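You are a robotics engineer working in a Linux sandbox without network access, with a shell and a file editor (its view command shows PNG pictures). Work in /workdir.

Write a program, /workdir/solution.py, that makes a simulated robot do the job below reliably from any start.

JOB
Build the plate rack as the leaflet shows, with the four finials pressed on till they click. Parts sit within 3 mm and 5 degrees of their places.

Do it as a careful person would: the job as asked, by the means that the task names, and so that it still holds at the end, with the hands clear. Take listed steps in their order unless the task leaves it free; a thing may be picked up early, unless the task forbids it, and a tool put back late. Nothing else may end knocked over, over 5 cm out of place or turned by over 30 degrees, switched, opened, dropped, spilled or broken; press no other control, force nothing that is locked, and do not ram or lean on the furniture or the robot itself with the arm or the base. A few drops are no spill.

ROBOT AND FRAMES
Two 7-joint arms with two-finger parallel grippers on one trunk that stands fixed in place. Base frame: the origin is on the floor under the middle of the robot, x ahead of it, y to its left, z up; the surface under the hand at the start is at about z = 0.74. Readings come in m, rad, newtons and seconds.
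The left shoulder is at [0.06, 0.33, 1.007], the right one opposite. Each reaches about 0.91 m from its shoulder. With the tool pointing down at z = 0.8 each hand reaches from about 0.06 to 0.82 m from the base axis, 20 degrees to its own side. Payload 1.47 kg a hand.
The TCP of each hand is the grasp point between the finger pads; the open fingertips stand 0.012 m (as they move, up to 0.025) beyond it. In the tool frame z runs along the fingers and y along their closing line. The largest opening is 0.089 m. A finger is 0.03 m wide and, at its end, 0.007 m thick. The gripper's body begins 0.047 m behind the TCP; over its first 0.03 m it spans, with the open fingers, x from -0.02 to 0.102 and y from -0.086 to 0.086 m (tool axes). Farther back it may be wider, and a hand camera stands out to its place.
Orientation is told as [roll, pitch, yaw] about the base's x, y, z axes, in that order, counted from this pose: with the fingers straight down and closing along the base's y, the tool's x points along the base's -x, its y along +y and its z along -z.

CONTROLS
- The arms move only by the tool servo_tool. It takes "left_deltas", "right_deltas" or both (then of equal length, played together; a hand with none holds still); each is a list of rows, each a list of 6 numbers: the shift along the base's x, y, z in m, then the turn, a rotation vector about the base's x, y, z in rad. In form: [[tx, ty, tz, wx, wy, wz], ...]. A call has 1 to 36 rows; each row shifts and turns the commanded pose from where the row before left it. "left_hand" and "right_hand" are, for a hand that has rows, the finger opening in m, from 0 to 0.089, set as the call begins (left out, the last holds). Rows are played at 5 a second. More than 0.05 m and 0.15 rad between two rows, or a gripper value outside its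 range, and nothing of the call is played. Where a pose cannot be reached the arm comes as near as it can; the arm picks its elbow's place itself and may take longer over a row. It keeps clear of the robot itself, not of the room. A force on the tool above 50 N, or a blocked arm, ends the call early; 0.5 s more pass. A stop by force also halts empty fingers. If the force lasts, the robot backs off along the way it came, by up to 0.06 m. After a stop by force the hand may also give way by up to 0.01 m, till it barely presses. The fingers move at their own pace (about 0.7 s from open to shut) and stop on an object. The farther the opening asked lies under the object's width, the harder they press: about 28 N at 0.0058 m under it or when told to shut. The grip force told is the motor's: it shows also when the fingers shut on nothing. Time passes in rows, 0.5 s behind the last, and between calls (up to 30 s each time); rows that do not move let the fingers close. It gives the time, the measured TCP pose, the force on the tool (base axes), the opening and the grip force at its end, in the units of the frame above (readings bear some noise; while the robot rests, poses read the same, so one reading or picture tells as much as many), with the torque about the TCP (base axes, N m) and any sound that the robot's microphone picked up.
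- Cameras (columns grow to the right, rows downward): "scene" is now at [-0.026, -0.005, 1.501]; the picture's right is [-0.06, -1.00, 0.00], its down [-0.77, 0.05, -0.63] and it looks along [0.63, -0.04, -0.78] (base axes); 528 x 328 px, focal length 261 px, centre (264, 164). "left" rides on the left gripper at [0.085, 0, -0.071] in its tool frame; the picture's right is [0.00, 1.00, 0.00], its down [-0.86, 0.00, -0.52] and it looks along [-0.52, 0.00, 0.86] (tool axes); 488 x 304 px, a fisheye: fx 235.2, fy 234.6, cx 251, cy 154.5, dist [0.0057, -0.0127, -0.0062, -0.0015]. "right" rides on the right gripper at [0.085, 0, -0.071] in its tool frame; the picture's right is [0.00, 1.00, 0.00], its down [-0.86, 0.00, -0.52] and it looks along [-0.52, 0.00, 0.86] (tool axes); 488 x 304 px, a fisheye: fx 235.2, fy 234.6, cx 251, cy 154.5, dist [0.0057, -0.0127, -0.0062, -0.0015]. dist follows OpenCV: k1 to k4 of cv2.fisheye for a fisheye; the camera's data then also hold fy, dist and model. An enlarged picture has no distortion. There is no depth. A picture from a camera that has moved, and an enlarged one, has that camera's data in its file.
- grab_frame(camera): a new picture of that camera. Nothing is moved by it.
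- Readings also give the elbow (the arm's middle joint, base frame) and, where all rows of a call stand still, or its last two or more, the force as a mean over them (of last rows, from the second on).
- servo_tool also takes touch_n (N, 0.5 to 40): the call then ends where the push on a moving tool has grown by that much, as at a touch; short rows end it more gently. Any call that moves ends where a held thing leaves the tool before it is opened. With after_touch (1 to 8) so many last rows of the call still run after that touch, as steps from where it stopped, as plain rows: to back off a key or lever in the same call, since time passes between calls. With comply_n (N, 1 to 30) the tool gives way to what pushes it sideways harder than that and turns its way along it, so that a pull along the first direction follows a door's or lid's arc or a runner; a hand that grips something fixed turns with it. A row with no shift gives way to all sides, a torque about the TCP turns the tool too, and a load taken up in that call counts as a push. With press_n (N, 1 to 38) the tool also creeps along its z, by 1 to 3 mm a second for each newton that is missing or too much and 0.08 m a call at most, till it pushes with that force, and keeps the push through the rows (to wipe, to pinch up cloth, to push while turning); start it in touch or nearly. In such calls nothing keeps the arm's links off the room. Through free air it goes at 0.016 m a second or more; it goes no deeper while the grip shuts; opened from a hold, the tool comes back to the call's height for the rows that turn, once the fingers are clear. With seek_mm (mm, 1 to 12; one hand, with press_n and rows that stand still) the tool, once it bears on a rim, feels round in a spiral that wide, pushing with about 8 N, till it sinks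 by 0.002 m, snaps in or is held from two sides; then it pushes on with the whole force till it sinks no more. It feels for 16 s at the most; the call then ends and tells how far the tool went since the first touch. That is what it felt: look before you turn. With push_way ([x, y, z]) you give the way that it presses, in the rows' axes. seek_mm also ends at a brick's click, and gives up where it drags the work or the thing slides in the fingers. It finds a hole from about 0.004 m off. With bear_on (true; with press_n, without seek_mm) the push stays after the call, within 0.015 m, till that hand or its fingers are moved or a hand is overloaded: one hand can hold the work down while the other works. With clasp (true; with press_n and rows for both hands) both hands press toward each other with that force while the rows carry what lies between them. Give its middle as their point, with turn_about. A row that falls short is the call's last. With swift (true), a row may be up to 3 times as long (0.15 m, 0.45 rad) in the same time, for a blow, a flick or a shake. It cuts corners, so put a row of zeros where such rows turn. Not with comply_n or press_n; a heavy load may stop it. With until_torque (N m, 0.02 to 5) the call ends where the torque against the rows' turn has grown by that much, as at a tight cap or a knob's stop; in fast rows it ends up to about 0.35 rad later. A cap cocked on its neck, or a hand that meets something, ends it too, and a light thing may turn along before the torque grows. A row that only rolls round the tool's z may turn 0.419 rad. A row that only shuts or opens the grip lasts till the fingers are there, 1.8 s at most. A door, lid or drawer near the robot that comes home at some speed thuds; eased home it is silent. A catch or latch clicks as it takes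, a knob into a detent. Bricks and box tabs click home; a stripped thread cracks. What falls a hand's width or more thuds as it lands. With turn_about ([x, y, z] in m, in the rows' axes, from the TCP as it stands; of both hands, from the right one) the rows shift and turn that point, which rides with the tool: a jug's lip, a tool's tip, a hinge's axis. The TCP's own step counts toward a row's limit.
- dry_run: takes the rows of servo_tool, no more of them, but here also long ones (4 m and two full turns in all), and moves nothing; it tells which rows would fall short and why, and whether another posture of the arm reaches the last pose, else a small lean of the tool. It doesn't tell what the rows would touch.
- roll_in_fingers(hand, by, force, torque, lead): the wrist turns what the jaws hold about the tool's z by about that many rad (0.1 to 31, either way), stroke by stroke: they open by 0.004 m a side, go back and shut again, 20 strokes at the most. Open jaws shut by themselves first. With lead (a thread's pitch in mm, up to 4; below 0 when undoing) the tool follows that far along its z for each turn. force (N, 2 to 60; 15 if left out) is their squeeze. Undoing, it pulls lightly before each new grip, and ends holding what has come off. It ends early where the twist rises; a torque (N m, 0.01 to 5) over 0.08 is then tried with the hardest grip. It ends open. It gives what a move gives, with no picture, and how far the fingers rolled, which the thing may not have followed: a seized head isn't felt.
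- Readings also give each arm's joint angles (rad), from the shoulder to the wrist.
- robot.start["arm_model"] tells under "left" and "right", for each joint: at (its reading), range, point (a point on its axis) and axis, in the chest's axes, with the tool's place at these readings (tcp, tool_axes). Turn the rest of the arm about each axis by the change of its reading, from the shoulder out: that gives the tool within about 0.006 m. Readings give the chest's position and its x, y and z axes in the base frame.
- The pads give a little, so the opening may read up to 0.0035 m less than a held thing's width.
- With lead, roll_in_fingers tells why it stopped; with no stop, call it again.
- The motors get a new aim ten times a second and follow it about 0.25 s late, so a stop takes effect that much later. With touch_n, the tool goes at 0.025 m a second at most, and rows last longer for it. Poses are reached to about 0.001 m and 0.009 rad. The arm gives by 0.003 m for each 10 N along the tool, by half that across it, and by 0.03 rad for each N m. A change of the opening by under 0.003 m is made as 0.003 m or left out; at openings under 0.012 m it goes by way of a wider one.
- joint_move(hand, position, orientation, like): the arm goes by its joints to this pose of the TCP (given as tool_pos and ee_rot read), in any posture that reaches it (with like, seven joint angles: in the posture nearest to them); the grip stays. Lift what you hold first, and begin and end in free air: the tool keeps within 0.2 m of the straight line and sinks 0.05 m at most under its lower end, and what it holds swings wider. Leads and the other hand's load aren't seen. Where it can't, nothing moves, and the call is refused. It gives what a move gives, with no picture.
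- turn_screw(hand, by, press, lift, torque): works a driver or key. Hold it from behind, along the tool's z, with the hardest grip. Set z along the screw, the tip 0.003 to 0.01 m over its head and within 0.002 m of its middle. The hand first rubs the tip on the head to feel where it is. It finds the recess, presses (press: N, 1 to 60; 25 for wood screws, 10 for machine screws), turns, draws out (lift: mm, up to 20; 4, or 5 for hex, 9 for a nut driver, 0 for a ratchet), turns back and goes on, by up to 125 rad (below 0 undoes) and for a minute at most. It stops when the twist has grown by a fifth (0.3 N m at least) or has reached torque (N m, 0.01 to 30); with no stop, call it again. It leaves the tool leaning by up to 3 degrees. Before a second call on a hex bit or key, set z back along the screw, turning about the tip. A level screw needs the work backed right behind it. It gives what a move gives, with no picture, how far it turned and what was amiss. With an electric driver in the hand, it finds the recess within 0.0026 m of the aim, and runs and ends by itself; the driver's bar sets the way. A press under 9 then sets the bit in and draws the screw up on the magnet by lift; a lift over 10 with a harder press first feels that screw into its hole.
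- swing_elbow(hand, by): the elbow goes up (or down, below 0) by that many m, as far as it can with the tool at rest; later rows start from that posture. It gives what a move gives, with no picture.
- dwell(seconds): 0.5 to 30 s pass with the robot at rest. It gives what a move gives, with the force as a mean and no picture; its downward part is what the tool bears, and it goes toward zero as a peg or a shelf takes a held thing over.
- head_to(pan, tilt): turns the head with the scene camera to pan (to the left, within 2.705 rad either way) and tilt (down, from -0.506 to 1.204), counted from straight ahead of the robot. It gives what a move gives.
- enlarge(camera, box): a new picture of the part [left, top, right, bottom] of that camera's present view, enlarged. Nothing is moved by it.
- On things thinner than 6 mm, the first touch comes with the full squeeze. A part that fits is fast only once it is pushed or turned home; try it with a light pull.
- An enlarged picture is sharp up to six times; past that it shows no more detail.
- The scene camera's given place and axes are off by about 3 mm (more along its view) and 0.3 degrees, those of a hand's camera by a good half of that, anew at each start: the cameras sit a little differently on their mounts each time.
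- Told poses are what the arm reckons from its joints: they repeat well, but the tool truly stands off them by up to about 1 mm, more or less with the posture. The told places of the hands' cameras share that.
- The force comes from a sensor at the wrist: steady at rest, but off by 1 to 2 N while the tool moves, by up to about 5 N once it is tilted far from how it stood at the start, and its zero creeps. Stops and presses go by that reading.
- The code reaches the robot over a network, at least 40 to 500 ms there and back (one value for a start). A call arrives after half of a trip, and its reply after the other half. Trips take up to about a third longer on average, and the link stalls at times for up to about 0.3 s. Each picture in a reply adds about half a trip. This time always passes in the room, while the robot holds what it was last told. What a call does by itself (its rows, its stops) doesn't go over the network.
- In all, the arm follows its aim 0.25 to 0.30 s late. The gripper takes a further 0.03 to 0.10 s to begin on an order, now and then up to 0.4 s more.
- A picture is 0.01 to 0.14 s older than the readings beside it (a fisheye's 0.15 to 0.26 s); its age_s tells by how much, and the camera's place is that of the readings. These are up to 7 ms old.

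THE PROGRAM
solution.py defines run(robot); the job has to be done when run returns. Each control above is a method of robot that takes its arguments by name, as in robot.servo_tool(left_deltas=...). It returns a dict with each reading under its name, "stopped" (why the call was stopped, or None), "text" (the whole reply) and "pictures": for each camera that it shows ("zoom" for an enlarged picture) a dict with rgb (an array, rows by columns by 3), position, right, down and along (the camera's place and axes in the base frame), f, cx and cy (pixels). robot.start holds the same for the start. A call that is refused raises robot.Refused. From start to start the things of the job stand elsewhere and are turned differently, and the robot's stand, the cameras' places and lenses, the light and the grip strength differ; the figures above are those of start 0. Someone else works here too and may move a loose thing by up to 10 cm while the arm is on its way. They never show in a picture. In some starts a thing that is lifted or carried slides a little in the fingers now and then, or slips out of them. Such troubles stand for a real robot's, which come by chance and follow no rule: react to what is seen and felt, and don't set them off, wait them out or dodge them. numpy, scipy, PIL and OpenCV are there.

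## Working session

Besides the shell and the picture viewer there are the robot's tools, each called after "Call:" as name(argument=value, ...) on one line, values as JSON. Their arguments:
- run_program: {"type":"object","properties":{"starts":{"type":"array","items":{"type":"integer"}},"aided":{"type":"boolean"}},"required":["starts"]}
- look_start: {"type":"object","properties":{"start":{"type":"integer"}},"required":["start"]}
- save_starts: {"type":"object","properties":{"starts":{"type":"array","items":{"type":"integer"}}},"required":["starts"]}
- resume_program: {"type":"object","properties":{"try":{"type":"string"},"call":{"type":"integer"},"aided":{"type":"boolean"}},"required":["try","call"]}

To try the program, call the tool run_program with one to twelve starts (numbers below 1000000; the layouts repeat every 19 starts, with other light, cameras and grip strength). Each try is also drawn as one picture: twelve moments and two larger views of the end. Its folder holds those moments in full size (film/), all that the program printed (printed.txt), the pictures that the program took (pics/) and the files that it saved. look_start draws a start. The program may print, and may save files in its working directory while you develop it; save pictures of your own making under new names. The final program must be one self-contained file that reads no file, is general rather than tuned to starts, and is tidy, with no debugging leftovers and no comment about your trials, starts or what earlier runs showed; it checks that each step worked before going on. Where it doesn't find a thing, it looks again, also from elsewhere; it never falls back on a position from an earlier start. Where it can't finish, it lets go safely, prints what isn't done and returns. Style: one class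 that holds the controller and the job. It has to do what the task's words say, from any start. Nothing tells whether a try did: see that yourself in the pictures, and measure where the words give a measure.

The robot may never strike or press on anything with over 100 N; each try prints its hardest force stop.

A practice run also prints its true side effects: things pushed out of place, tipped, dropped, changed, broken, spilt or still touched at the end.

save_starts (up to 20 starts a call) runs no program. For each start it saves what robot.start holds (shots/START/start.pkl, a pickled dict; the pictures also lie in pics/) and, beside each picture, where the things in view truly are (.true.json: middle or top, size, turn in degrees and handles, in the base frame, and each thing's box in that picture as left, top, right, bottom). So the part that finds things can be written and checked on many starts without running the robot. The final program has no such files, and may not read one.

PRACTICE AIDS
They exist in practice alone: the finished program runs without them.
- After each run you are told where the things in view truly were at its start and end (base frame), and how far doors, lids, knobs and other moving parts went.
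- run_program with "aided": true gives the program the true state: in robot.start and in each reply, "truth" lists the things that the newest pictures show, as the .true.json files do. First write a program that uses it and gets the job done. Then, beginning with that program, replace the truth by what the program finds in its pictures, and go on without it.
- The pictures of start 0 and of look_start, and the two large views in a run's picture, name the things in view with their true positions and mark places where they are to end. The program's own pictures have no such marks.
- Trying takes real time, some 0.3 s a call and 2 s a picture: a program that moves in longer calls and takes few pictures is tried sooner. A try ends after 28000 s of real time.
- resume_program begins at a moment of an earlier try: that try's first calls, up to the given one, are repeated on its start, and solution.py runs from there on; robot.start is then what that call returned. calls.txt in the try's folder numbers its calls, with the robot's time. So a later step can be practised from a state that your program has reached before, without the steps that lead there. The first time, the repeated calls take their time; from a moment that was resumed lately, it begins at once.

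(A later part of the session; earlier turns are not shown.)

```bash
cd /workdir; cat src/a_head.py src/b_ctrl.py
```

```text
"""Builds the plate rack: posts, rails, dowels, cap strips and finials, in the leaflet's order.

The head camera finds the parts. Their outlines are then fitted in close pictures, before each
grasp, in the hand and against the rack. Every step is felt, checked, and repeated if it failed.
Lengths are in metres. A pose is a 4x4 matrix in the robot's base frame; a part's own frame has
its origin in the middle of its underside, z up and x along its length.
"""
import contextlib
import functools
import itertools
from types import SimpleNamespace

import cv2
import numpy as np
from scipy.spatial.transform import Rotation

TABLE = 0.74
UP = np.array([0.0, 0.0, 1.0])
SIDE = {'left': 1, 'right': -1}
SHOULDER = {hand: np.array([0.06, 0.33 * side, 1.007]) for hand, side in SIDE.items()}
TOOL_AT_REST = np.diag([-1.0, 1.0, -1.0])
JOINTS_AT_REST = [-0.9, -0.6, 0.0, 2.35, 0.0, 1.4, -0.4]
# Above this height over the table nothing stands, not even a dowel on top of the rack.
HEADROOM = 0.27
# For each solid of a hand: how finely its surface is sampled, and the room that it is given.
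HAND_MESH = np.array([6, 6, 6, 6, 10, 10, 11, 11, 13, 20, 11, 11, 11]) / 1000
HAND_ROOM = np.array([0, 0, 0, 0, 0, 0, 2, 2, 5, 5, 2, 5, 5]) / 1000

# Boards: length, width, thickness, then their holes and the holes' chamfer.
BORE = 0.0067
PITCHES = (-0.125, -0.075, -0.025, 0.025, 0.075, 0.125)
ROWS = (-0.05, 0.05)
BOARDS = {
    'base': ((0.29, 0.144, 0.022), list(itertools.product(PITCHES, ROWS)), 0.002),
    'rail': ((0.29, 0.028, 0.016), [(x, 0.0) for x in PITCHES], 0.0015),
    'strip': ((0.29, 0.028, 0.008), [(-0.125, 0.0), (0.125, 0.0)], 0.0015),
    'holder': ((0.19, 0.15, 0.026), [], 0.0),
    'batten': ((0.226, 0.016, 0.012), [], 0.0),
    'leaflet': ((0.44, 0.01, 0.31), [], 0.0),
}
# Turned parts: radius and height along the profile, from the foot up.
TURNED = {kind: np.array(profile) / 1000 for kind, profile in {
    'dowel': [(4.85, 0), (6.35, 1.5), (6.35, 113.5), (4.85, 115)],
    'post': [(4.85, 0), (6.35, 1.5), (6.35, 14), (12, 14), (12, 33), (9.35, 38), (11.2, 56.5),
             (9.35, 75), (12, 80), (12, 99), (6.35, 99), (6.35, 130.5), (4.85, 132)],
    'finial': [(11.2, 0), (11.2, 10), (12.3, 14.5), (11.5, 21), (7.4, 27), (0.5, 30)],
}.items()}
# The same as stacks of cylinders (radius, from, to), for clearance and for what hides what.
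STACKS = {
    'dowel': [(0.00635, 0.0, 0.115)],
    'post': [(0.00635, 0.0, 0.132), (0.012, 0.014, 0.033), (0.01, 0.033, 0.08),
             (0.012, 0.08, 0.099)],
    'finial': [(0.011, 0.0, 0.022), (0.0075, 0.022, 0.027)],
}
WIDTH = {'post': 0.0127, 'dowel': 0.0127, 'finial': 0.0246, 'rail': 0.028, 'strip': 0.028}
THINNEST = {'post': 0.008, 'dowel': 0.00635, 'finial': 0.01, 'rail': 0.008, 'strip': 0.004}
REVERSIBLE = ('dowel', 'rail', 'strip')
# Where a turned part can be gripped from the side: height, width, cost, angles to its axis.
SIDE_GRIPS = {
    'dowel': [(level, 0.0127, cost, (0.8, 1.1, 1.3, 1.57)) for level, cost in
              ((0.095, 0.0), (0.07, 0.1), (0.045, 0.2))],
    'post': [(0.116, 0.0127, 0.0, (0.8, 1.1, 1.3, 1.57)), (0.086, 0.024, 0.2, (1.1, 1.3, 1.57)),
             (0.022, 0.024, 0.4, (1.57, 2.0))],
    'finial': [(0.0145, 0.0246, 0.0, (1.15, 1.57, 2.0))],
}

COLOUR = {'base': 'wood', 'post': 'wood', 'rail': 'wood', 'dowel': 'wood', 'strip': 'walnut',
          'finial': 'walnut', 'holder': 'orange', 'batten': 'orange', 'leaflet': 'paper'}
TOW_OPENING = 0.043

# Where each part belongs, in the base's frame, in the leaflet's order.
SLOTS = {
    'post': [(x, y, 0.008) for x in (-0.125, 0.125) for y in ROWS],
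    'rail': [(0.0, y, 0.107) for y in ROWS],
    'dowel': [(x, y, 0.008) for x in PITCHES[1:-1] for y in ROWS],
    'strip': [(0.0, y, 0.123) for y in ROWS],
    'finial': [(x, y, 0.131) for x in (-0.125, 0.125) for y in ROWS],
}
# How far above its place a part first meets the rack.
ENTRY = {'post': 0.014, 'rail': 0.033, 'dowel': 0.115, 'strip': 0.017, 'finial': 0.009}
# Where the pegs wait, in the holder's frame.
POCKETS = [(kind, (x, y, z)) for kind, y, z in
           (('dowel', -0.048, 0.006), ('dowel', 0.0, 0.006), ('post', 0.048, 0.012))
           for x in (0.069, 0.023, -0.023, -0.069)]

# How far a camera may sit from its told place (shift, turn): as mounted, and once measured.
MOUNT_DOUBT = {'scene': np.array([3, 3, 6, 5, 5, 5]) / 1000,
               'left': np.array([2, 2, 3, 3, 3, 3]) / 1000,
               'right': np.array([2, 2, 3, 3, 3, 3]) / 1000}
MOUNT_PLAY = {camera: np.array([0.6, 0.6, 0.6, 1, 1, 1]) / 1000 for camera in MOUNT_DOUBT}
FIXED = 1e-5
# Doubts about a hold: its slide and swing, the rack's shift, and the share of outline to be found.
SURE_HOLD = (0.0015, 0.025, 0.0015, 0.5)
SHOWN_HOLD = (0.0015, 0.06, 0.0015, 0.65)
SLID_HOLD = (0.006, 0.15, 0.006, 0.5)
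KNOWN_HOLDS = [(0.0003, 0.001, shift, 0.0) for shift in (0.0015, 0.006)]

# The map of the table: rows along x, columns along y.
CELL = 0.002
MAP_X, MAP_Y = np.arange(0.15, 1.1, CELL), np.arange(-0.8, 0.8, CELL)


def turn(vector):
    """Rotation matrix of a rotation vector."""
    return Rotation.from_rotvec(vector).as_matrix()


def pose(position=(0, 0, 0), rotation=None):
    matrix = np.eye(4)
    matrix[:3, 3] = position
    if rotation is not None:
        matrix[:3, :3] = rotation
    return matrix


def squared(frame):
    """The pose with rounding errors taken out of its axes."""
    return pose(frame[:3, 3], Rotation.from_matrix(frame[:3, :3]).as_matrix())


def upright(position, yaw=0.0):
    return pose(position, turn(yaw * UP))


def inverse(frame):
    return np.linalg.inv(frame)


def apply(frame, points):
    return np.asarray(points) @ frame[:3, :3].T + frame[:3, 3]


def twist(step):
    """The pose given by six numbers: a shift and a rotation vector."""
    return pose(step[:3], turn(step[3:]))


def untwist(frame):
    return np.r_[frame[:3, 3], Rotation.from_matrix(frame[:3, :3]).as_rotvec()]


def yaw_of(frame):
    return np.arctan2(frame[1, 0], frame[0, 0])


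def lean_of(frame):
    return np.arccos(np.clip(frame[2, 2], -1, 1))


def roll_of(frame):
    return wrap(np.arctan2(frame[2, 1], frame[2, 2]), np.pi)


def wrap(angle, period=2 * np.pi):
    return (angle + period / 2) % period - period / 2


def length(vectors):
    return np.linalg.norm(vectors, axis=-1)


def unit(vectors):
    return vectors / length(vectors)[..., None]


def spread(start, stop, step):
    """Evenly spaced values about a step apart, half a step in from both ends."""
    count = max(1, round(abs(stop - start) / step))
    return start + (stop - start) * (np.arange(count) + 0.5) / count


def apart(first, second):
    """How much two poses differ; a radian counts as a tenth of a metre."""
    return length(untwist(inverse(first) @ second) * (1, 1, 1, 0.1, 0.1, 0.1))


def raised(frame, height):
    return pose(height * UP) @ frame


def off_kilter(thing):
    """Whether a part lies on its side or leans far."""
    return abs(roll_of(thing.pose)) > 1.15 if thing.kind in BOARDS else lean_of(thing.pose) > 0.3


def thing_at(kind, frame, state='loose'):
    """A thing in the model, with the extra room that it needs and the drag that it has shown."""
    return SimpleNamespace(kind=kind, pose=frame, state=state, slot=None, margin=0.0, drag=30.0)


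def tool_axes(heading, tilt=0.0):
    """Fingers down and leaning by tilt toward the heading, on whose side the camera rides."""
    return turn(heading * UP) @ turn([0, -tilt, 0]) @ np.diag([1.0, -1.0, -1.0])


def heading_of(tool):
    return np.arctan2(tool[0, 1], -tool[1, 1])


def between(start, goal, pace):
    """Tool poses from start to goal, turning the way that keeps the wrist within its range."""
    headings = heading_of(start), heading_of(goal)
    first, last = (turn(-h * UP) @ end[:3, :3] for h, end in zip(headings, (start, goal)))
    tilt = Rotation.from_matrix(last @ first.T).as_rotvec()
    swing, shift = headings[1] - headings[0], goal[:3, 3] - start[:3, 3]
    count = int(np.ceil(max(length(shift) / pace, (abs(swing) + length(tilt)) / 0.13, 1)))
    return [pose(start[:3, 3] + share * shift,
                 turn((headings[0] + share * swing) * UP) @ turn(share * tilt) @ first)
            for share in np.arange(1, count + 1) / count]


def fingertip(opening):
    """How far the fingertips stand beyond the grasp point."""
    return np.interp(opening, (0, 0.013, 0.028, 0.04, 0.06, 0.089),
                     (0.0243, 0.0252, 0.0252, 0.0243, 0.0212, 0.0122))


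def hand_solids(tool, opening):
    """The fingers and the body in three steps each, the knuckles, the plug, the camera and its stalk."""
    tip, gap, knuckle = fingertip(opening), opening / 2, 0.052 + 0.44 * opening
    steps = (0.007, tip - 0.009, tip), (0.012, tip - 0.04, tip - 0.009), (0.02, -0.047, tip - 0.04)
    spans = [((-0.015, 0.015), (side * gap, side * (gap + thick)), (back, front))
             for thick, back, front in steps for side in (1, -1)]
    spans += [((-0.026, 0.026), (-0.055, 0.055), (-0.062, -0.044)),
              ((-0.03, 0.03), (-0.055, 0.055), (-0.086, -0.062)),
              ((-0.008, 0.008), (-knuckle, knuckle), (-0.077, -0.038)),
              ((-0.038, 0.038), (-0.052, 0.052), (-0.25, -0.09)),
              ((-0.059, -0.03), (-0.018, 0.018), (-0.117, -0.082))]
    camera = tool @ pose((0.091, 0, -0.081), turn([0, -0.547, 0]))
    return ([(tool @ pose(np.mean(span, 1)), np.ptp(span, axis=1) / 2, False) for span in spans]
            + [(camera, np.array([0.013, 0.016, 0.013]), False),
               (camera @ pose((-0.04, 0, -0.003)), np.array([0.027, 0.007, 0.006]), False)])


def wrist_of(hand, tool):
    """Where the arm's wrist is, which stands off the tool's axis on the shoulder's side."""
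    axis = tool[:3, 2]
    outward = unit((tool[:3, 3] - 0.247 * axis - SHOULDER[hand]) * (1, 1, 0)) + 0.2 * UP
    return tool[:3, 3] - 0.247 * axis - 0.076 * unit(outward - (outward @ axis) * axis)


def stretch(hand, tool):
    """How far the wrist is from the shoulder; the arm is straight at 0.649."""
    axis = tool[:3, 2]
    arm = tool[:3, 3] - 0.247 * axis - SHOULDER[hand]
    return np.hypot(arm @ axis, length(arm - (arm @ axis) * axis) - 0.076)


def bearing(hand, frame):
    away = frame[:3, 3] - SHOULDER[hand]
    return np.arctan2(away[1], away[0])


def reachable(hand, tool):
    """Whether the arm takes the tool there, clear of the trunk and of the other arm at rest."""
    if not (0.2 < stretch(hand, tool) < 0.636 and tool[2, 2] < -0.1 and abs(heading_of(tool)) < 2.6
            and abs(heading_of(tool) - bearing(hand, tool)) < 2.0):
        return False
    wrist = wrist_of(hand, tool)
    return (SIDE[hand] * tool[1, 3] > 0.05 - 0.7 * tool[0, 3]
            and (wrist[0] > 0.17 or SIDE[hand] * wrist[1] > 0.45))


def grips(kind):
    """Ways to hold a part: the tool's pose in its frame, the width held, and how unhandy it is.

    The usual ones come from above; the others are for parts that lie on their sides.
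    """
    def hold(axes, point, cost, across=0.0, width=WIDTH[kind], usual=False):
        return SimpleNamespace(pose=pose(point - axes @ (across, 0, fingertip(width)), axes),
                               width=width, cost=cost + (not usual), usual=usual)

    if kind in BOARDS:
        thick = BOARDS[kind][0][2]
        ways = [(tilt, along, 1.5 * tilt + 3 * abs(along + 0.03) + 6 * max(abs(along) - 0.06, 0))
                for tilt in (0, 0.25, 0.45) for along in np.arange(-0.12, 0.121, 0.015)]
        levels = {'rail': ((0.003, 0),), 'strip': ((-0.002, 0), (0.001, 0.15))}[kind]
        return ([hold(tool_axes(0, tilt), (along, 0, level + 0.012 * np.sin(tilt)), cost + extra,
                      usual=-0.1 < along < 0.08) for tilt, along, cost in ways for level, extra in levels]
                + [hold(turn([-np.pi / 2, 0, 0]) @ tool_axes(0, tilt), (along, 0.012 * np.sin(tilt), thick / 2),
                        cost, width=thick) for tilt, along, cost in ways])
    if kind == 'finial':
        above = [hold(tool_axes(0, tilt), (0.007 * np.sin(tilt), 0, 0.0145 - 0.007 * np.cos(tilt)),
                      tilt, -0.007 * tilt, usual=True) for tilt in (0, 0.2, 0.4, 0.6, 0.8)]
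    else:
        level, across = {'post': (0.111, -0.005), 'dowel': (0.106, -0.007)}[kind]
        above = [hold(tool_axes(0, tilt), (0, 0, level), abs(tilt - 0.35), across, usual=True)
                 for tilt in (0.35, 0.5, 0.65, 0.2)]
    radius = TURNED[kind][:, 0].max()
    return above + [hold(tool_axes(0, side * tilt), (side * (radius - air - 0.015 * abs(np.cos(tilt))), 0, level),
                         cost + 150 * air + 0.3 * abs(tilt - 1.1) + 0.2 * (side < 0), width=width)
                    for level, width, cost, tilts in SIDE_GRIPS[kind] for tilt in tilts
                    for side in (1, -1) for air in (0.0005, 0.002)]


def twins(kind, frame, heading):
    """The poses at which a part looks just the same; one of them faces the heading."""
    if kind in BOARDS:
        spins = (0, np.pi)
    else:
        toward = frame[:3, :3].T @ (turn(heading * UP)[:, 0] if abs(frame[2, 2]) > 0.95 else -UP)
        spins = np.arctan2(toward[1], toward[0]) + np.arange(16) * np.pi / 8
    spun = [frame @ upright((0, 0, 0), spin) for spin in spins]
    return spun + [twin @ flip_of(kind) for twin in spun if kind in REVERSIBLE and frame[2, 2] < 0.8]


def skin(solid, step):
    """Points all over a solid's surface."""
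    frame, half, is_round = solid
    axes = [np.linspace(-h, h, 2 + int(2 * h / step)) for h in half]
    if is_round:
        return apply(frame, [(half[0] * np.cos(a), half[0] * np.sin(a), z)
                             for a in np.arange(8) * np.pi / 4 for z in axes[2]])
    grid = np.stack(np.meshgrid(*axes), -1).reshape(-1, 3)
    return apply(frame, grid[(abs(grid) > half - 1e-9).any(1)])


def solids(kind, frame):
    """A part as boxes and cylinders: (pose of the middle, half sizes, is it round)."""
    if kind in BOARDS:
        half = np.array(BOARDS[kind][0]) / 2
        return [(frame @ pose(half * UP), half, False)]
    return [(frame @ pose((low + high) / 2 * UP), np.array([r, r, (high - low) / 2]), True)
            for r, low, high in STACKS[kind]]


@functools.lru_cache(500)
def boxed(kind, pose_bytes):
    """A part's solids, and the lowest and highest corners of upright boxes round them."""
    bodies = solids(kind, np.frombuffer(pose_bytes).reshape(4, 4))
    middles = np.array([frame[:3, 3] for frame, _, _ in bodies])
    extents = np.array([abs(frame[:3, :3]) @ half for frame, half, _ in bodies])
    return bodies, middles - extents, middles + extents


def middle_of(kind):
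    """The middle of a part, in its own frame."""
    return UP * (BOARDS[kind][0][2] if kind in BOARDS else TURNED[kind][-1, 1]) / 2


def half_length(kind):
    return BOARDS[kind][0][0] / 2 if kind in BOARDS else middle_of(kind)[2]


def axis_of(part):
    return part.pose[:3, 0 if part.kind in BOARDS else 2]


def spine(kind, frame):
< truncated lines 350-382 >
...os(a), np.sin(a)) for a in np.arange(8) * np.pi / 4]
    else:
        ring = [(1, 1), (1, -1), (-1, -1), (-1, 1)]
    return apply(frame, half * [(x, y, z) for x, y in ring for z in (-1, 1)])


def distance(points, solid):
    """Signed distance of points from a solid."""
    frame, half, is_round = solid
    x, y, z = abs(frame[:3, :3].T @ (points - frame[:3, 3]).T)
    sides = [np.hypot(x, y) - half[0]] if is_round else [x - half[0], y - half[1]]
    over = np.array(sides + [z - half[2]])
    return np.sqrt((np.maximum(over, 0) ** 2).sum(0)) + np.minimum(over.max(0), 0)


def crossing(points, eye, solid, grow=0.0):
    """The share of the way from each point to the eye at which it leaves a solid, or zero."""
    frame, half, is_round = solid
    half = half + grow
    start = (points - frame[:3, 3]) @ frame[:3, :3]
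    ray = (eye - points) @ frame[:3, :3] + 1e-12
    ends = np.stack([(-half - start) / ray, (half - start) / ray])
    enter, leave = ends.min(0).max(-1), ends.max(0).min(-1)
    if is_round:
        square = (ray[..., :2] ** 2).sum(-1)
        middle = -(start[..., :2] * ray[..., :2]).sum(-1) / square
        chord = middle ** 2 - ((start[..., :2] ** 2).sum(-1) - half[0] ** 2) / square
        chord = np.sign(chord) * np.sqrt(abs(chord))
        enter, leave = np.maximum(enter, middle - chord), np.minimum(leave, middle + chord)
    return leave * ((leave > enter) & (enter < 1) & (leave > 0))


def hidden(points, eye, solid, grow):
    """Which points the solid, grown by that much, hides from the eye."""
    return crossing(points, eye, solid, grow) * length(eye - points) > 3 * max(grow, 0)


def turned_outline(profile, eye, step):
    """Points and tangents of the silhouette of a profile turned about z."""
    run = np.diff(np.r_[[(0, profile[0, 1])], profile, [(0, profile[-1, 1])]], axis=0)
    off_axis, bearing = length(eye[:2]), np.arctan2(eye[1], eye[0])
    points, tangents = [], []
    for k, (r, z) in enumerate(profile):
        angle = spread(0, 2 * np.pi, step / r)
        facing = [rise * (off_axis * np.cos(angle - bearing) - r) - out * (eye[2] - z) > 0
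                  for out, rise in run[k:k + 2]]
        convex = run[k, 0] * run[k + 1, 1] > run[k, 1] * run[k + 1, 0]
        for a in angle[(facing[0] != facing[1]) & convex]:
            points.append((r * np.cos(a), r * np.sin(a), z))
            tangents.append((-np.sin(a), np.cos(a), 0))
        out, rise = run[k + 1]
        if rise > step and abs(r + out / rise * (eye[2] - z)) < off_axis:
            limb = np.arccos((r + out / rise * (eye[2] - z)) / off_axis)
            for a in (bearing - limb, bearing + limb):
                radial = np.array([np.cos(a), np.sin(a), 0])
                for share in spread(0, 1, step / rise):
                    points.append((r + share * out) * radial + (z + share * rise) * UP)
                    tangents.append((out * radial + rise * UP) / np.hypot(out, rise))
    return points, tangents


def board_outline(kind, eye, step):
    """Points and tangents of a board's visible edges and of the rims of its holes."""
    size, holes, chamfer = BOARDS[kind]
    half = np.array(size) / 2
    from_middle = eye - half * UP
    points, tangents = [], []
    for axis, signs in itertools.product(range(3), itertools.product((-1, 1), repeat=2)):
        across = [k for k in range(3) if k != axis]
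        if (from_middle[across] * signs > half[across]).any():
            for along in spread(-half[axis], half[axis], 2 * step):
                points.append(np.insert(half[across] * signs, axis, along) + half * UP)
                tangents.append(np.eye(3)[axis])
    face = np.sign(from_middle[2])
    for hole, a in itertools.product(holes, spread(0, 2 * np.pi, min(step / BORE, 0.5))):
        radial = np.array([np.cos(a), np.sin(a), 0])
        sight = from_middle - (*hole, face * half[2])
        if sight @ radial < face * sight[2]:
            rim = BORE * radial + face * (half[2] - chamfer) * UP
        else:
            rim = (BORE + chamfer) * radial + face * half[2] * UP
        points.append(rim + (*hole, half[2]))
        tangents.append((-radial[1], radial[0], 0))
    return points, tangents


def outline(kind, frame, eye, step):
    """Where a part at that pose shows edges to the eye: points and tangents."""
    eye = apply(inverse(frame), eye)
    if kind in BOARDS:
        points, tangents = board_outline(kind, eye, step)
    else:
        points, tangents = turned_outline(TURNED[kind], eye, step)
    return (apply(frame, np.reshape(points, (-1, 3))),
            np.reshape(tangents, (-1, 3)) @ frame[:3, :3].T)


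def cell_of(points):
    """The rows and columns of the table's map at which points lie."""
    cells = np.round((points[..., :2] - (MAP_X[0], MAP_Y[0])) / CELL).astype(int)
    return np.clip(cells[..., 0], 0, len(MAP_X) - 1), np.clip(cells[..., 1], 0, len(MAP_Y) - 1)


def project(view, points):
    """Pixels of points in an undistorted picture, and their depths."""
    local = (points - view.pose[:3, 3]) @ view.pose[:3, :3]
    depth = np.maximum(local[..., 2], 1e-3)
    return view.f * local[..., :2] / depth[..., None] + view.centre, depth


def pixel_motion(view, points, frame):
    """How the points' pixels move with a small twist of a frame that carries them: N x 2 x 6."""
    local = (points - view.pose[:3, 3]) @ view.pose[:3, :3]
    axes = view.pose[:3, :3].T
    slope = axes[:2] - local[:, :2, None] / local[:, 2, None, None] * axes[2]
    slope = slope @ frame[:3, :3] * (view.f / local[:, 2, None, None])
    lever = apply(inverse(frame), points)
    return np.concatenate([slope, np.cross(lever[:, None], slope)], 2)


def sample(image, pixels):
    pixels = pixels.astype(np.float32)
    return cv2.remap(image, pixels[..., 0], pixels[..., 1], cv2.INTER_LINEAR,
                     borderMode=cv2.BORDER_REPLICATE)


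def blur(image, sigma):
    return cv2.GaussianBlur(image, (0, 0), sigma)


class RackBuilder:
    """Drives both arms and the cameras, keeps a model of the table, and does the job."""

    def __init__(self, robot):
        self.robot = robot
        self.troubles = (RuntimeError, ValueError, robot.Refused)
        self.now = dict(robot.start)
        self.lens = dict(robot.start['pictures'])
        self.aim = {hand: self.tool(hand) for hand in SIDE}
        self.eye = {hand: inverse(self.tool(hand)) @ self.told_pose(self.lens[hand]) for hand in SIDE}
        self.mount = {camera: np.zeros(6) for camera in MOUNT_DOUBT}
        self.palette = {}
        self.random = np.random.default_rng(0)
        self.table = TABLE
        self.table_edge = 0.0
        self.table_top = None
        self.bare = None
        self.top = None
        self.last_seen = {}
        self.lost = set()
        self.unrest = 0.0
        self.shunned = []
        self.skins = {}
        self.site = None
        self.things = []
        self.base = None
        self.held = None
        self.clicked = False
        self.working = None

    # ------------------------------------------------------------------ moving

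    def call(self, control, **arguments):
        reply = getattr(self.robot, control)(**arguments)
        self.now.update(reply)
        self.clicked |= any(sound in reply['text'] for sound in ('snap', 'click'))
        return reply

    def tool(self, hand):
        """The measured pose of a hand's grasp point."""
        axes = Rotation.from_euler('xyz', self.now[hand + '_ee_rot']).as_matrix() @ TOOL_AT_REST
        return pose(self.now[hand + '_tool_pos'], axes)

    def opening(self, hand):
        return self.now[hand + '_opening']

    def holds(self, hand):
        return self.held is not None and self.held.hand == hand

    def force(self, hand):
        return np.array(self.now[hand + '_ft_force'])

    def move(self, hand, *legs, grip=None, rest=0, **options):
        """Plays legs of (goal, step length). Returns why it stopped early, if it did."""
        path = [self.aim[hand]]
        for goal, pace in legs:
            path += between(path[-1], goal, pace)
        path += [path[-1]] * rest
        if grip is not None:
            options[hand + '_hand'] = float(grip)
        for first in range(0, len(path) - 1, 36):
            poses = path[first:first + 37]
            rows = [[*(b[:3, 3] - a[:3, 3]), *untwist(pose((0, 0, 0), b[:3, :3] @ a[:3, :3].T))[3:]]
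                    for a, b in zip(poses, poses[1:])]
            reply = self.call('servo_tool', **{hand + '_deltas': np.array(rows).tolist()}, **options)
            self.aim[hand] = poses[-1].copy()
            if reply['stopped']:
                self.stop_on(hand, poses)
            self.carry(hand)
            if reply['stopped']:
                return reply['stopped']
        return None

    def stop_on(self, hand, poses):
        """Takes the place where the tool was stopped on its way as the commanded pose."""
        tool = self.tool(hand)
        way = [step for a, b in zip(poses, poses[1:]) for step in between(a, b, 0.0003)]
        nearest = min(way, key=lambda step: apart(tool, step))
        self.aim[hand] = nearest if length(nearest[:3, 3] - tool[:3, 3]) < 0.003 else tool

    def carry(self, hand):
        """Keeps a held part with its hand in the model, and notices when it is gone."""
        if not self.holds(hand):
            return
        self.held.pose = self.tool(hand) @ self.held.grip
        if self.opening(hand) < self.held.width / 2 or 'left the tool' in str(self.now['stopped']):
            part, self.held = self.held, None
            self.forget(part)
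            raise RuntimeError(f'a {part.kind} slipped out of the fingers')

    def glide(self, hand, *goals, pace=0.04, grip=None):
        """Moves through free air, comes to rest, and checks that the tool got there."""
        for _ in range(3):
            stopped = self.move(hand, *[(goal, pace) for goal in goals], grip=grip, rest=2)
            if stopped and 'left the tool' not in stopped:
                raise RuntimeError(f'the {hand} arm was stopped: {stopped}')
            miss = untwist(inverse(goals[-1]) @ self.tool(hand))
            if length(miss[:3]) < 0.0016 and length(miss[3:]) < 0.015:
                return
            if not stopped:
                goals = goals[-1:]
            self.aim[hand] = self.tool(hand)
        self.shunned.append((hand, goals[-1]))
        raise RuntimeError(f'the {hand} hand did not reach its place')

    def feel(self, hand, *legs, force=4.0):
        """Moves until the tool is pushed back with that force. Returns the way still to go."""
        self.move(hand, *legs, touch_n=force)
        return length(legs[-1][0][:3, 3] - self.tool(hand)[:3, 3])

    def set_grip(self, hand, opening):
        self.move(hand, grip=opening, rest=1)
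        if opening > 0 and abs(self.opening(hand) - opening) > 0.003:
            self.move(hand, rest=3)

    def let_go(self, hand, opening):
        part, self.held = self.held, None
        part.state = 'loose'
        self.set_grip(hand, opening)

    @staticmethod
    def rest_pose(hand):
        return pose((0.25, 0.56 * SIDE[hand], 1.05), tool_axes(0.5 * SIDE[hand]))

    def unfold(self, hand):
        """Swings an arm to its side, elbow up and camera outward, if the robot finds a way."""
        for shift in (0, 0, 0), (0.1, 0, 0.08), (0.05, 0.1 * SIDE[hand], 0.15):
            rest = pose(shift) @ self.rest_pose(hand)
            angles = Rotation.from_matrix(rest[:3, :3] @ TOOL_AT_REST).as_euler('xyz')
            with contextlib.suppress(self.robot.Refused):
                self.call('joint_move', hand=hand, position=rest[:3, 3].tolist(),
                          orientation=angles.tolist(), like=JOINTS_AT_REST)
                break
        self.aim[hand] = self.tool(hand)
        self.carry(hand)

    def is_wound(self, hand):
        """Whether the upper arm has rolled far, as it does in time over many moves."""
        return abs(self.now[hand + '_joint angles'][2]) > 1.0

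    def use(self, hand):
        """Gives the table to one hand, or to none. An idle or wound arm goes to its side."""
        last = self.working
        if last is not None and (last != hand or (self.held is None and self.is_wound(last))):
            rest = self.rest_pose(last)
            self.move(last, *[(step, 0.04) for step in self.route(last, rest)], rest=2)
            if self.is_wound(last) or apart(self.tool(last), rest) > 0.01:
                self.unfold(last)
        self.working = hand

    # ------------------------------------------------------------------ taking pictures

    @staticmethod
    def told_pose(picture):
        axes = np.array([picture['right'], picture['down'], picture['along']], float).T
        return squared(pose(picture['position'], axes))

    def hand_screens(self, camera):
        """The parts of the robot that can stand in a camera's way."""
        screens = []
        for hand in SIDE:
            tool = self.tool(hand)
            own = hand_solids(tool, self.opening(hand))
            wrist, elbow = wrist_of(hand, tool), np.array(self.now[hand + '_elbow'])
            wrist_ball = (tool @ pose(-0.25 * UP), np.array([0.06, 0.06, 0.06]), True)
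            axes = Rotation.align_vectors([elbow - wrist], [UP])[0].as_matrix()
            forearm = (pose((wrist + elbow) / 2, axes),
                       np.array([0.08, 0.08, length(elbow - wrist) / 2 + 0.05]), True)
            knuckles = [(tool @ pose((0, s * (0.025 + self.opening(hand) / 2), -0.035)),
                         np.array([0.02, 0.022, 0.025]), False) for s in (1, -1)]
            screens += knuckles + (own[:9] if camera == hand else own + [wrist_ball, forearm])
        return screens

    def look(self, camera, points):
        """An enlarged picture that takes in these points."""
        lens = self.lens[camera]
        size = np.array(lens['rgb'].shape[1::-1])
        eye = self.tool(camera) @ self.eye[camera] if camera in SIDE else self.told_pose(lens)
        local = apply(inverse(eye), points)
        off_axis = length(local[:, :2]) + 1e-9
        if camera in SIDE:
            scale, shape = np.arctan2(off_axis, local[:, 2]) / off_axis, np.ones(2)
        else:
            scale, shape = 1 / local[:, 2], size / size[1]
        pixels = np.clip(lens['f'] * local[:, :2] * scale[:, None] + (lens['cx'], lens['cy']), 0, size)
        half = shape * np.clip((np.ptp(pixels, axis=0) / shape).max() / 2 + 5, 32, size[1] / 2)
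        middle = np.clip((pixels.min(0) + pixels.max(0)) / 2, half, size - half)
        box = np.round(np.r_[middle - half, middle + half]).astype(int).tolist()
        return self.view_of(camera, self.robot.enlarge(camera=camera, box=box)['pictures']['zoom'])

    def look_at(self, camera, things, margin=0.01):
        points = np.concatenate([corners((frame, half + margin, is_round)) for thing in things
                                 for frame, half, is_round in solids(thing.kind, thing.pose)])
        return self.look(camera, points)
```

```bash
cd /workdir; sed -n 348,384p src/a_head.py; cat src/e_plan.py
```

```text
def spine(kind, frame):
    """Points along a part's length, from its middle."""
    return np.linspace(-1, 1, 15)[:, None] * half_length(kind) * frame[:3, 0 if kind in BOARDS else 2]


def centre_of(thing):
    return apply(thing.pose, middle_of(thing.kind))


def about_middle(kind, rotation):
    """Turns a part about its own middle."""
    return pose(middle_of(kind), rotation) @ pose(-middle_of(kind))


def about_point(point, yaw):
    """Turns things about the upright line through a point."""
    return upright(point, yaw) @ pose(-point)


def flip_of(kind):
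    return about_middle(kind, turn([np.pi, 0, 0]))


def lowest(kind, frame):
    """The height of a part's lowest point."""
    if kind in BOARDS:
        return corners(solids(kind, frame)[0])[:, 2].min()
    return frame[2, 3] + (TURNED[kind] @ (-np.sin(lean_of(frame)), frame[2, 2])).min()


def corners(solid):
    frame, half, is_round = solid
    if is_round:
        ring = [(np.cos(a), np.sin(a)) for a in np.arange(8) * np.pi / 4]
    else:
        ring = [(1, 1), (1, -1), (-1, -1), (-1, 1)]

    # ------------------------------------------------------------------ planning

    def hand_skin(self, opening):
        """Points on the hand in the tool's frame, and the room that each should be given."""
        key = round(opening, 3)
        if key not in self.skins:
            patches = [skin(solid, step) for solid, step in zip(hand_solids(np.eye(4), key), HAND_MESH)]
            self.skins[key] = np.concatenate(patches), np.repeat(HAND_ROOM, [len(p) for p in patches])
        return self.skins[key]

    def gap(self, points, room=0.0, skip=()):
        """The least distance from these points to any known thing, up to 0.06."""
        least = 0.06
        low, high = points.min(0) - least - np.max(room), points.max(0) + least + np.max(room)
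        for thing in self.things:
            if least > -0.01 and not any(thing is other for other in skip):
                bodies, lows, highs = boxed(thing.kind, thing.pose.tobytes())
                for k in np.flatnonzero(((highs > low) & (lows < high)).all(1)):
                    least = min(least, (distance(points, bodies[k]) - room).min())
        return least

    def clearance(self, hand, tool, opening, skip=()):
        """The hand's distance from the things on the table; below zero if it meets the table."""
        points, room = self.hand_skin(opening)
        points = apply(tool, points)
        wrist = wrist_of(hand, tool)
        above = min((points[:, 2] - room).min() + 0.001, wrist[2] - 0.06) - self.table
        if above < 0:
            return above
        return min(self.gap(points, room, skip), self.gap(wrist[None], 0.06, skip))

    def room(self, hand, tool, opening, skip=()):
        """The clearance of a hand together with what it holds."""
        if not self.holds(hand):
            return self.clearance(hand, tool, opening, skip)
        points, skip = self.part_skin(self.held.kind, tool @ self.held.grip), [self.held, *skip]
        return min(self.clearance(hand, tool, opening, skip), self.gap(points, skip=skip),
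                   points[:, 2].min() - self.table)

    def can_reach(self, hand, tool):
        """Whether a pose is in reach, and not like one that has failed."""
        return reachable(hand, tool) and not any(
            hand == other and apart(tool, failed) < 0.02 for other, failed in self.shunned)

    def part_skin(self, kind, frame):
        if kind not in self.skins:
            self.skins[kind] = np.concatenate([skin(solid, 0.01) for solid in solids(kind, np.eye(4))])
        return apply(frame, self.skins[kind])

    @staticmethod
    def drawn_in(hand, tool):
        """The pose, brought toward the shoulder until the arm reaches it."""
        tool = tool.copy()
        while stretch(hand, tool) > 0.638:
            tool[:3, 3] -= 0.002 * unit(tool[:3, 3] - SHOULDER[hand])
        return tool

    def route(self, hand, goal, opening=None):
        """Tool poses that lead to a goal, by the lowest way over everything in between."""
        start, opening = self.aim[hand], self.opening(hand) if opening is None else opening

        def is_clear(tool):
            need = [min(at_end, squeeze) + flare * (length(tool[:2, 3] - end[:2, 3])
                                                    + 0.1 * abs(heading_of(tool) - heading_of(end)))
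                    for end, at_end in ends]
            return self.room(hand, tool, opening) > min(0.02, *need) - 0.001

        ends = [(end, self.room(hand, end, opening)) for end in (start, goal)]
        # In a tight place the hand may have to go along its fingers, or draw its load out lengthwise.
        back, ahead = pose(-0.08 * UP), turn(heading_of(start) * UP)[:, 0]
        exits = [[start], [start, start @ back]]
        exits += [[start, pose(way * ahead) @ start] for way in (-0.12, 0.12, -0.28, 0.28)
                  if self.holds(hand)]
        for (squeeze, flare), entry, out in itertools.product(
                ((0.02, 0.5), (0.001, 0.1)), ([goal], [goal @ back, goal]), exits):
            for level in min(out[-1][2, 3], entry[0][2, 3]) + np.arange(0, 0.36, 0.015):
                tops = [self.drawn_in(hand, raised(end, level - end[2, 3]))
                        for end in (out[-1], entry[0]) if level > end[2, 3]]
                marks = out + tops + entry
                way = [self.drawn_in(hand, step) for a, b in zip(marks, marks[1:])
                       for step in between(a, b, 0.039)][:-1] + [goal]
                if all(is_clear(tool) for a, b in zip([start] + way, way) for tool in between(a, b, 0.015)):
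                    return way
        self.shunned.append((hand, goal))
        raise RuntimeError(f'there is no free way for the {hand} hand')

    def travel(self, hand, goal, grip=None):
        """Takes a hand to a goal, once the other one is out of the way."""
        self.use(hand)
        self.glide(hand, *self.route(hand, goal, grip), grip=grip)

    def stance(self, hand, part, frame, grip, lift, taking=False):
        """The best way to stand the hand on a part at that pose: (cost, tool, opening) or None."""
        options, best = [], None
        # A lying peg may be taken askew, for the closing jaws swing it round.
        swings = taking and part.kind in ('post', 'dowel') and abs(frame[2, 2]) < 0.1
        for twin in twins(part.kind, frame, bearing(hand, frame)):
            square = twin @ grip.pose
            pads = apply(square, fingertip(0) * UP)
            for skew in (0, -0.45, 0.45, -0.9, 0.9) if swings and abs(square[2, 1]) < 0.1 else (0,):
                tool = about_point(pads, skew) @ square
                poses = tool, raised(tool, lift)
                if tool[2, 2] < 0 and all(self.can_reach(hand, p) for p in poses):
                    off = abs(heading_of(tool) - bearing(hand, tool))
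                    strain = max(0.0, *(abs(stretch(hand, p) - 0.45) - 0.155 for p in poses))
                    options.append((0.25 * off * (part.kind in TURNED) + 0.3 * max(0.0, off - 1.3)
                                    + 8 * strain + abs(tool[2, 1]) + 2 * abs(skew), tool, skew, pads))
        gaps = (0.01, 0.006, 0.003) if taking else (0.004,)
        for (cost, tool, skew, pads), gap in itertools.product(sorted(options, key=lambda o: o[0]), gaps):
            cost += 40 * (gaps[0] - gap)
            opening = (grip.width + 0.025 * abs(np.sin(skew))) / np.cos(skew) + 2 * gap
            if opening > 0.085 or (best and cost >= best[0]):
                continue
            free = self.clearance(hand, tool, opening, [part])
            cost += 120 * max(0.0, 0.005 - free)
            if free < 0.0005 + taking * part.margin or (best and cost >= best[0]):
                continue
            if taking and any(self.clearance(hand, raised(tool, h), opening) < 0 for h in (0.003, 0.02, 0.05)):
                continue
            if not skew or (self.clearance(hand, tool, grip.width, [part]) > 0 and all(
                    self.fits(part, about_point(pads, share * skew) @ frame) for share in (0.5, 1))):
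                best = (cost, tool, opening)
        return best

    def fits(self, part, frame):
        """Whether a part at that pose is on the table, and runs into nothing."""
        line = apply(frame, middle_of(part.kind)) + spine(part.kind, frame)
        return (line[:, 0].min() > self.table_edge + 0.02
                and self.gap(line, THINNEST[part.kind], [part]) > -0.003)

    def is_caged(self, point):
        """Whether a point is inside the rack, under its rails."""
        inside = abs(apply(inverse(self.base.pose), point) - 0.06 * UP) < (0.145, 0.045, 0.05)
        return bool(self.all_of('rail', state='built')) and inside.all()

    def slot_grips(self, hand, part):
        """Grips on a finial inside the rack, with the hand lengthwise between the rails."""
        heading = wrap(yaw_of(self.base.pose) - np.pi / 2, np.pi)
        frame = twins(part.kind, part.pose, bearing(hand, part.pose))[0]
        for across, depth, tilt in itertools.product(sorted(np.arange(-4, 5) * 0.003, key=abs),
                                                     (0.005, 0.002), np.arange(-5, 3) * 0.05):
            axes = tool_axes(heading, tilt)
            tool = pose(centre_of(part) - depth * UP - axes @ (across, 0, fingertip(0.028)), axes)
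            if self.can_reach(hand, tool) and self.clearance(hand, tool, 0.034, [part]) > 0.0005:
                yield SimpleNamespace(pose=inverse(frame) @ tool, width=0.028, usual=False,
                                      cost=1.2 + 40 * (abs(across) - depth))

    def ways_to_hold(self, part):
        """Pairs of a hand and a grip, the handiest first."""
        ways = list(itertools.product(SIDE, grips(part.kind)))
        if part.kind == 'finial' and self.is_caged(centre_of(part)):
            ways += [(hand, grip) for hand in SIDE for grip in itertools.islice(self.slot_grips(hand, part), 5)]
        return sorted(ways, key=lambda way: way[1].cost)

    def any_take(self, part):
        """The handiest way to take a part, wherever it is to go: (cost, tool, opening) or None."""
        takes = (self.stance(hand, part, self.levelled(part), grip, 0.05, taking=True)
                 for hand, grip in self.ways_to_hold(part))
        return next(filter(None, takes), None)

    def plan(self, part, goal, aside=False):
        """Chooses a hand and a grip that bring a part to its place in the rack, or to one aside."""
        best, source = None, self.levelled(part)
        low = 0.019 if part.kind == 'dowel' and not aside else 0.005
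        high = 0.012 + (0.03 if aside else ENTRY[part.kind])
        ways = [(grip.cost + 0.05 * (hand != self.working) + self.unrest * self.random.random(), hand, grip)
                for hand, grip in self.ways_to_hold(part) if grip.usual or aside or off_kilter(part)]
        for cost, hand, grip in sorted(ways, key=lambda way: way[0]):
            if best and cost >= best.cost:
                break
            take = self.stance(hand, part, source, grip, 0.05, taking=True)
            if take is None or (best and cost + take[0] >= best.cost):
                continue
            give = self.stance(hand, part, raised(goal, low), grip, high - low)
            if give and not (best and cost + take[0] + give[0] >= best.cost):
                best = SimpleNamespace(cost=cost + take[0] + give[0], hand=hand, opening=take[2],
                                       width=grip.width, take=inverse(source) @ take[1],
                                       hold=inverse(give[1]) @ raised(goal, low))
        return best

    def levelled(self, part):
        """A part's pose for gripping: a bar as the jaws will square it, resting as low as it does."""
        if part.kind not in BOARDS:
            return part.pose
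        roll = roll_of(part.pose)
        rest = np.sign(roll) * np.pi / 2 * off_kilter(part)
        frame = part.pose @ about_middle(part.kind, turn([rest - roll, 0, 0]))
        return raised(frame, max(lowest(part.kind, part.pose), self.table) - lowest(part.kind, frame))

    @staticmethod
    def postures(part):
        """Lists of the ways in which a part may be left on the table, the most useful first."""
        if part.kind in BOARDS:
            # A bar on its edge is let go past its tipping point, so that it falls flat.
            roll = turn([0.9 * off_kilter(part), 0, 0])
            return [[turn(yaw * UP) @ roll for yaw in np.arange(4 if off_kilter(part) else 2) * np.pi / 2]]
        lying = [turn(yaw * UP) @ turn([0, np.pi / 2, 0]) for yaw in np.arange(-2, 6) * np.pi / 4]
        return [[np.eye(3)], lying] if off_kilter(part) else [[np.eye(3)]]

    def free_spots(self, part, shun=None):
        """Poses on bare table for a part, near ones first, and well away from a shunned point."""
        kind, start = part.kind, centre_of(part)[:2]

        def is_free(spot, margin):
            points = self.part_skin(kind, spot)
            return (points[:, 0].min() > self.table_edge + 0.02 and self.gap(points, skip=[part]) > margin
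                    and not self.in_the_way(part, spot, 0.05))

        places = [np.array([x, y, 0]) for x in np.arange(self.table_edge + 0.06, 0.7, 0.03)
                  for y in np.arange(-0.57, 0.58, 0.03)]
        places = [place for place in places if self.bare[cell_of(place)] > 0.03
                  and (shun is None or length((place - shun)[:2]) > 0.18)]
        for margin, postures in itertools.product((0.045, 0.025), self.postures(part)):
            spots = [pose(place, axes) @ pose(-middle_of(kind)) for place in places for axes in postures]
            spots.sort(key=lambda spot: length(apply(spot, middle_of(kind))[:2] - start)
                       + 0.1 * (kind in BOARDS) * abs(wrap(yaw_of(spot) - yaw_of(part.pose), np.pi)))
            spots = (raised(spot, self.table - lowest(kind, spot)) for spot in spots)
            free = (spot for spot in spots if is_free(spot, margin))
            yield from itertools.islice(free, 20)
            yield from itertools.islice(free, 0, 600, 23)

    def sweep(self, site):
        """The base's poses on its way to a site."""
        shift = site[:3, 3] - self.base.pose[:3, 3]
        return [pose(share * shift) @ self.base.pose
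                for share in np.linspace(0, 1, 2 + int(length(shift) / 0.02))]

    def in_the_way(self, thing, frame, margin, site=None):
        """Whether the base would come too near to a thing at that pose on its way to the site."""
        points = self.part_skin(thing.kind, frame)
        gaps = [distance(points, solids('base', step)[0]).min()
                for step in self.sweep(self.site if site is None else site)]
        return (min(gaps) < min(margin, gaps[0] - 0.002)
                or (thing.state == 'loose' and gaps[-1] < margin))

    def usable(self, part, frame):
        """Whether a part at that pose could be stood up, or taken to its slots once the rack stands."""
        known, was = self.things, part.pose
        part.pose = frame
        if off_kilter(part):
            plan = self.plan(part, pose((*frame[:2, 3], self.table)), aside=True)
            part.pose = was
            return plan is not None and plan.cost < 2.2
        earlier = list(SLOTS)[:list(SLOTS).index(part.kind)]
        self.things = [thing for thing in known if thing.kind not in ('base', *earlier)]
        self.things += [thing_at(kind, self.site @ pose(slot)) for kind in earlier for slot in SLOTS[kind]]
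        self.things.append(thing_at('base', self.site))
        plans = [self.plan(part, self.site @ pose(slot)) for slot in self.open_slots(part.kind)]
        self.things, part.pose = known, was
        good = sum(plan is not None and plan.cost < 1.6 + self.unrest for plan in plans)
        return good >= min(2, len(plans))

    def plight(self, part, stroke):
        """How far from the arms and how hemmed in the better end of a part is after a stroke."""
        ends = centre_of(part) + stroke + 0.8 * spine(part.kind, part.pose)[[0, -1]]
        return min(max(min(length((end - shoulder)[:2]) for shoulder in SHOULDER.values()) - 0.6, 0)
                   - sum(self.gap(end[None] + lift * UP, skip=[part]) for lift in (0, 0.08))
                   for end in ends)

    def probe(self):
        """What parts are pushed with, the shut fingers or a held dowel: its skin, its tip, its hands."""
        if self.held is not None:
            stick = self.part_skin(self.held.kind, self.held.grip)
            return stick, stick[stick[:, 2] > stick[:, 2].max() - 0.006], [self.held.hand]
        tip = [(x, y, fingertip(0)) for x in (-0.015, 0.015) for y in (-0.007, 0.007)]
        return self.hand_skin(0.0)[0], np.array(tip), list(SIDE)

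    def touch_for(self, part, stroke):
        """The probe behind a part or on it, ready for a stroke: (cost, hand, tool, how far to sink)."""
        way, floor = unit(stroke), lowest(part.kind, part.pose) + (0.011 if part.kind == 'finial' else 0.002)
        across = length(np.cross(way, axis_of(part)))
        body, (probe, tip, hands) = solids(part.kind, part.pose), self.probe()
        opening = self.held.width if self.held else 0.0

        def depth(tool):
            return -min(distance(apply(tool, probe), solid).min() for solid in body)

        # What would roll away under the fingers is only pushed from behind.
        steady = self.held is None and (part.kind in BOARDS or (part.kind != 'finial' and across < 0.4))
        headings = yaw_of(self.base.pose) + np.r_[np.arange(24), 3 * [6, 18]] * np.pi / 12
        choices = (np.r_[-0.2, -0.1, 0.07, np.arange(9) * 0.15], np.linspace(-1, 1, 9),
                   np.linspace(-0.012, 0.012, 5) * (not self.held), (0, steady), headings,
                   (0, 0, -np.pi / 2, np.pi / 2))
        draws = np.stack([self.random.choice(values, 600) for values in choices], 1)
        costs = abs(draws) @ (0.3, 0.5 * across, 30, 0.5, 0, 0.1)
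        for k in np.argsort(costs):
            tilt, along, aside, on_top, heading, spin = draws[k]
            axes = tool_axes(heading, tilt) @ turn(spin * UP)
            ends = tip @ axes.T
            spot = centre_of(part) + along * half_length(part.kind) * axis_of(part)
            spot += aside * (1 - on_top) * np.cross(UP, way)
            tool = pose((*spot[:2], floor) - ends[ends[:, 2] < ends[:, 2].min() + 0.001].mean(0), axes)
            able = [hand for hand in hands if self.can_reach(hand, pose(stroke) @ tool)]
            if not able or depth(tool) < 0.002:
                continue
            while depth(tool) > 0.003 * (on_top - 1):
                tool = pose(0.0015 * UP if on_top else -0.003 * way) @ tool
            path = [raised(tool, 0.012)] + [pose(share * stroke) @ tool for share in (0, 1, 0.5, 0.25, 0.75)]
            for hand in able:
                if all(self.can_reach(hand, p) and self.room(hand, p, opening, [part]) > 0.001 for p in path):
                    with contextlib.suppress(RuntimeError):
                        self.route(hand, path[0], opening)
                        return costs[k], hand, tool, 0.007 * on_top
        return None

    def nudge_way(self, part):
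        """The best way to push a part toward the open: (hand, tool, how far to sink, stroke) or None."""
        was, axis, ways = part.pose, axis_of(part), []
        angles = np.arctan2(axis[1], axis[0]) + np.arange(16) * np.pi / 8
        strokes = [reach * turn(angle * UP)[:, 0] for reach in (0.03, 0.055, 0.08, 0.12) for angle in angles]
        # A long part follows the probe only lengthwise or crosswise.
        costs = [self.plight(part, stroke) + 0.15 * length(stroke) + 0.015 * self.random.random()
                 + 0.08 * (part.kind != 'finial') * (k % 4 > 0) for k, stroke in enumerate(strokes)]
        for k in np.argsort(costs):
            if len(ways) < 6 and all(self.fits(part, pose(share * strokes[k]) @ was)
                                     for share in np.linspace(0.1, 1, 10)):
                touch = self.touch_for(part, strokes[k])
                if touch:
                    part.pose = pose(strokes[k]) @ was
                    stuck, part.pose = self.any_take(part) is None, was
                    ways.append((costs[k] + 0.05 * touch[0] + 0.1 * stuck, *touch[1:], strokes[k]))
        return min(ways, key=lambda way: way[0])[1:] if ways else None

    def tow_pose(self, shift):
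        """A hand, and the pose that dips its fingers' corners into two holes of the base."""
        for tilt, row in itertools.product((0.6, 0.5, 0.75), sorted(ROWS, reverse=True)):
            spot = apply(self.base.pose, (0, row, 0.015))
            heading = wrap(yaw_of(self.base.pose) - np.pi / 2, np.pi)
            axes, ahead = tool_axes(heading, tilt), np.array([np.cos(heading), np.sin(heading), 0])
            corner = spot - 0.007 / np.tan(2 * tilt) * ahead
            tool = pose(corner - axes @ (-0.015, 0, fingertip(TOW_OPENING)), axes)
            path = [raised(tool, 0.05)] + [pose(share * shift) @ tool for share in np.linspace(0, 1, 5)]
            for hand in sorted(SIDE, key=lambda hand: abs(stretch(hand, tool) - 0.55)):
                if all(reachable(hand, step) and stretch(hand, step) > 0.26
                       and self.clearance(hand, step, TOW_OPENING, self.all_of('base', 'finial')) > 0.004
                       for step in path):
                    return hand, tool
        return None

    def choose_site(self):
        """The nearest place for the base at which the hands reach the whole rack with ease."""
        def strain(site):
            ends = apply(site, SLOTS['post'])[:, :2]
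            reach = {hand: length(ends - SHOULDER[hand][:2]) for hand in SIDE}
            middles = apply(site, [(-0.05, y, 0) for y in ROWS])[:, :2]
            over = [reach['left'].max() - 0.765, np.minimum(*reach.values()).max() - 0.68,
                    length(middles - SHOULDER['right'][:2]).max() - 0.675]
            shift = length(site[:2, 3] - self.base.pose[:2, 3])
            return shift + 0.08 * (shift > 0) + 5 * np.maximum(over, 0).sum()

        steps = 0.015 * np.arange(-20, 21)
        sites = sorted((pose((x, y, 0)) @ self.base.pose for x in steps for y in steps), key=strain)
        best = (np.inf, self.base.pose)
        for site in sites:
            cost, shift = strain(site), site[:3, 3] - self.base.pose[:3, 3]
            if cost > best[0]:
                break
            if shift.any() and corners(solids('base', site)[0])[:, 0].min() < self.table_edge + 0.03:
                continue
            for thing in self.things:
                if thing.state in ('fixed', 'loose') and cost < best[0]:
                    price = {'finial': 0.04, 'rail': 0.15, 'strip': 0.15}.get(thing.kind, 2.0)
                    cost += price if self.in_the_way(thing, thing.pose, 0.018, site) else 0
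                    if thing.kind in ('rail', 'strip'):
                        near = distance(self.part_skin(thing.kind, thing.pose), solids('base', site)[0])
                        cost += 2 * max(0.0, 0.065 - np.median(near))
            if cost < best[0] and (not shift.any() or self.tow_pose(shift)):
                best = (cost, site)
        return best[1]
```

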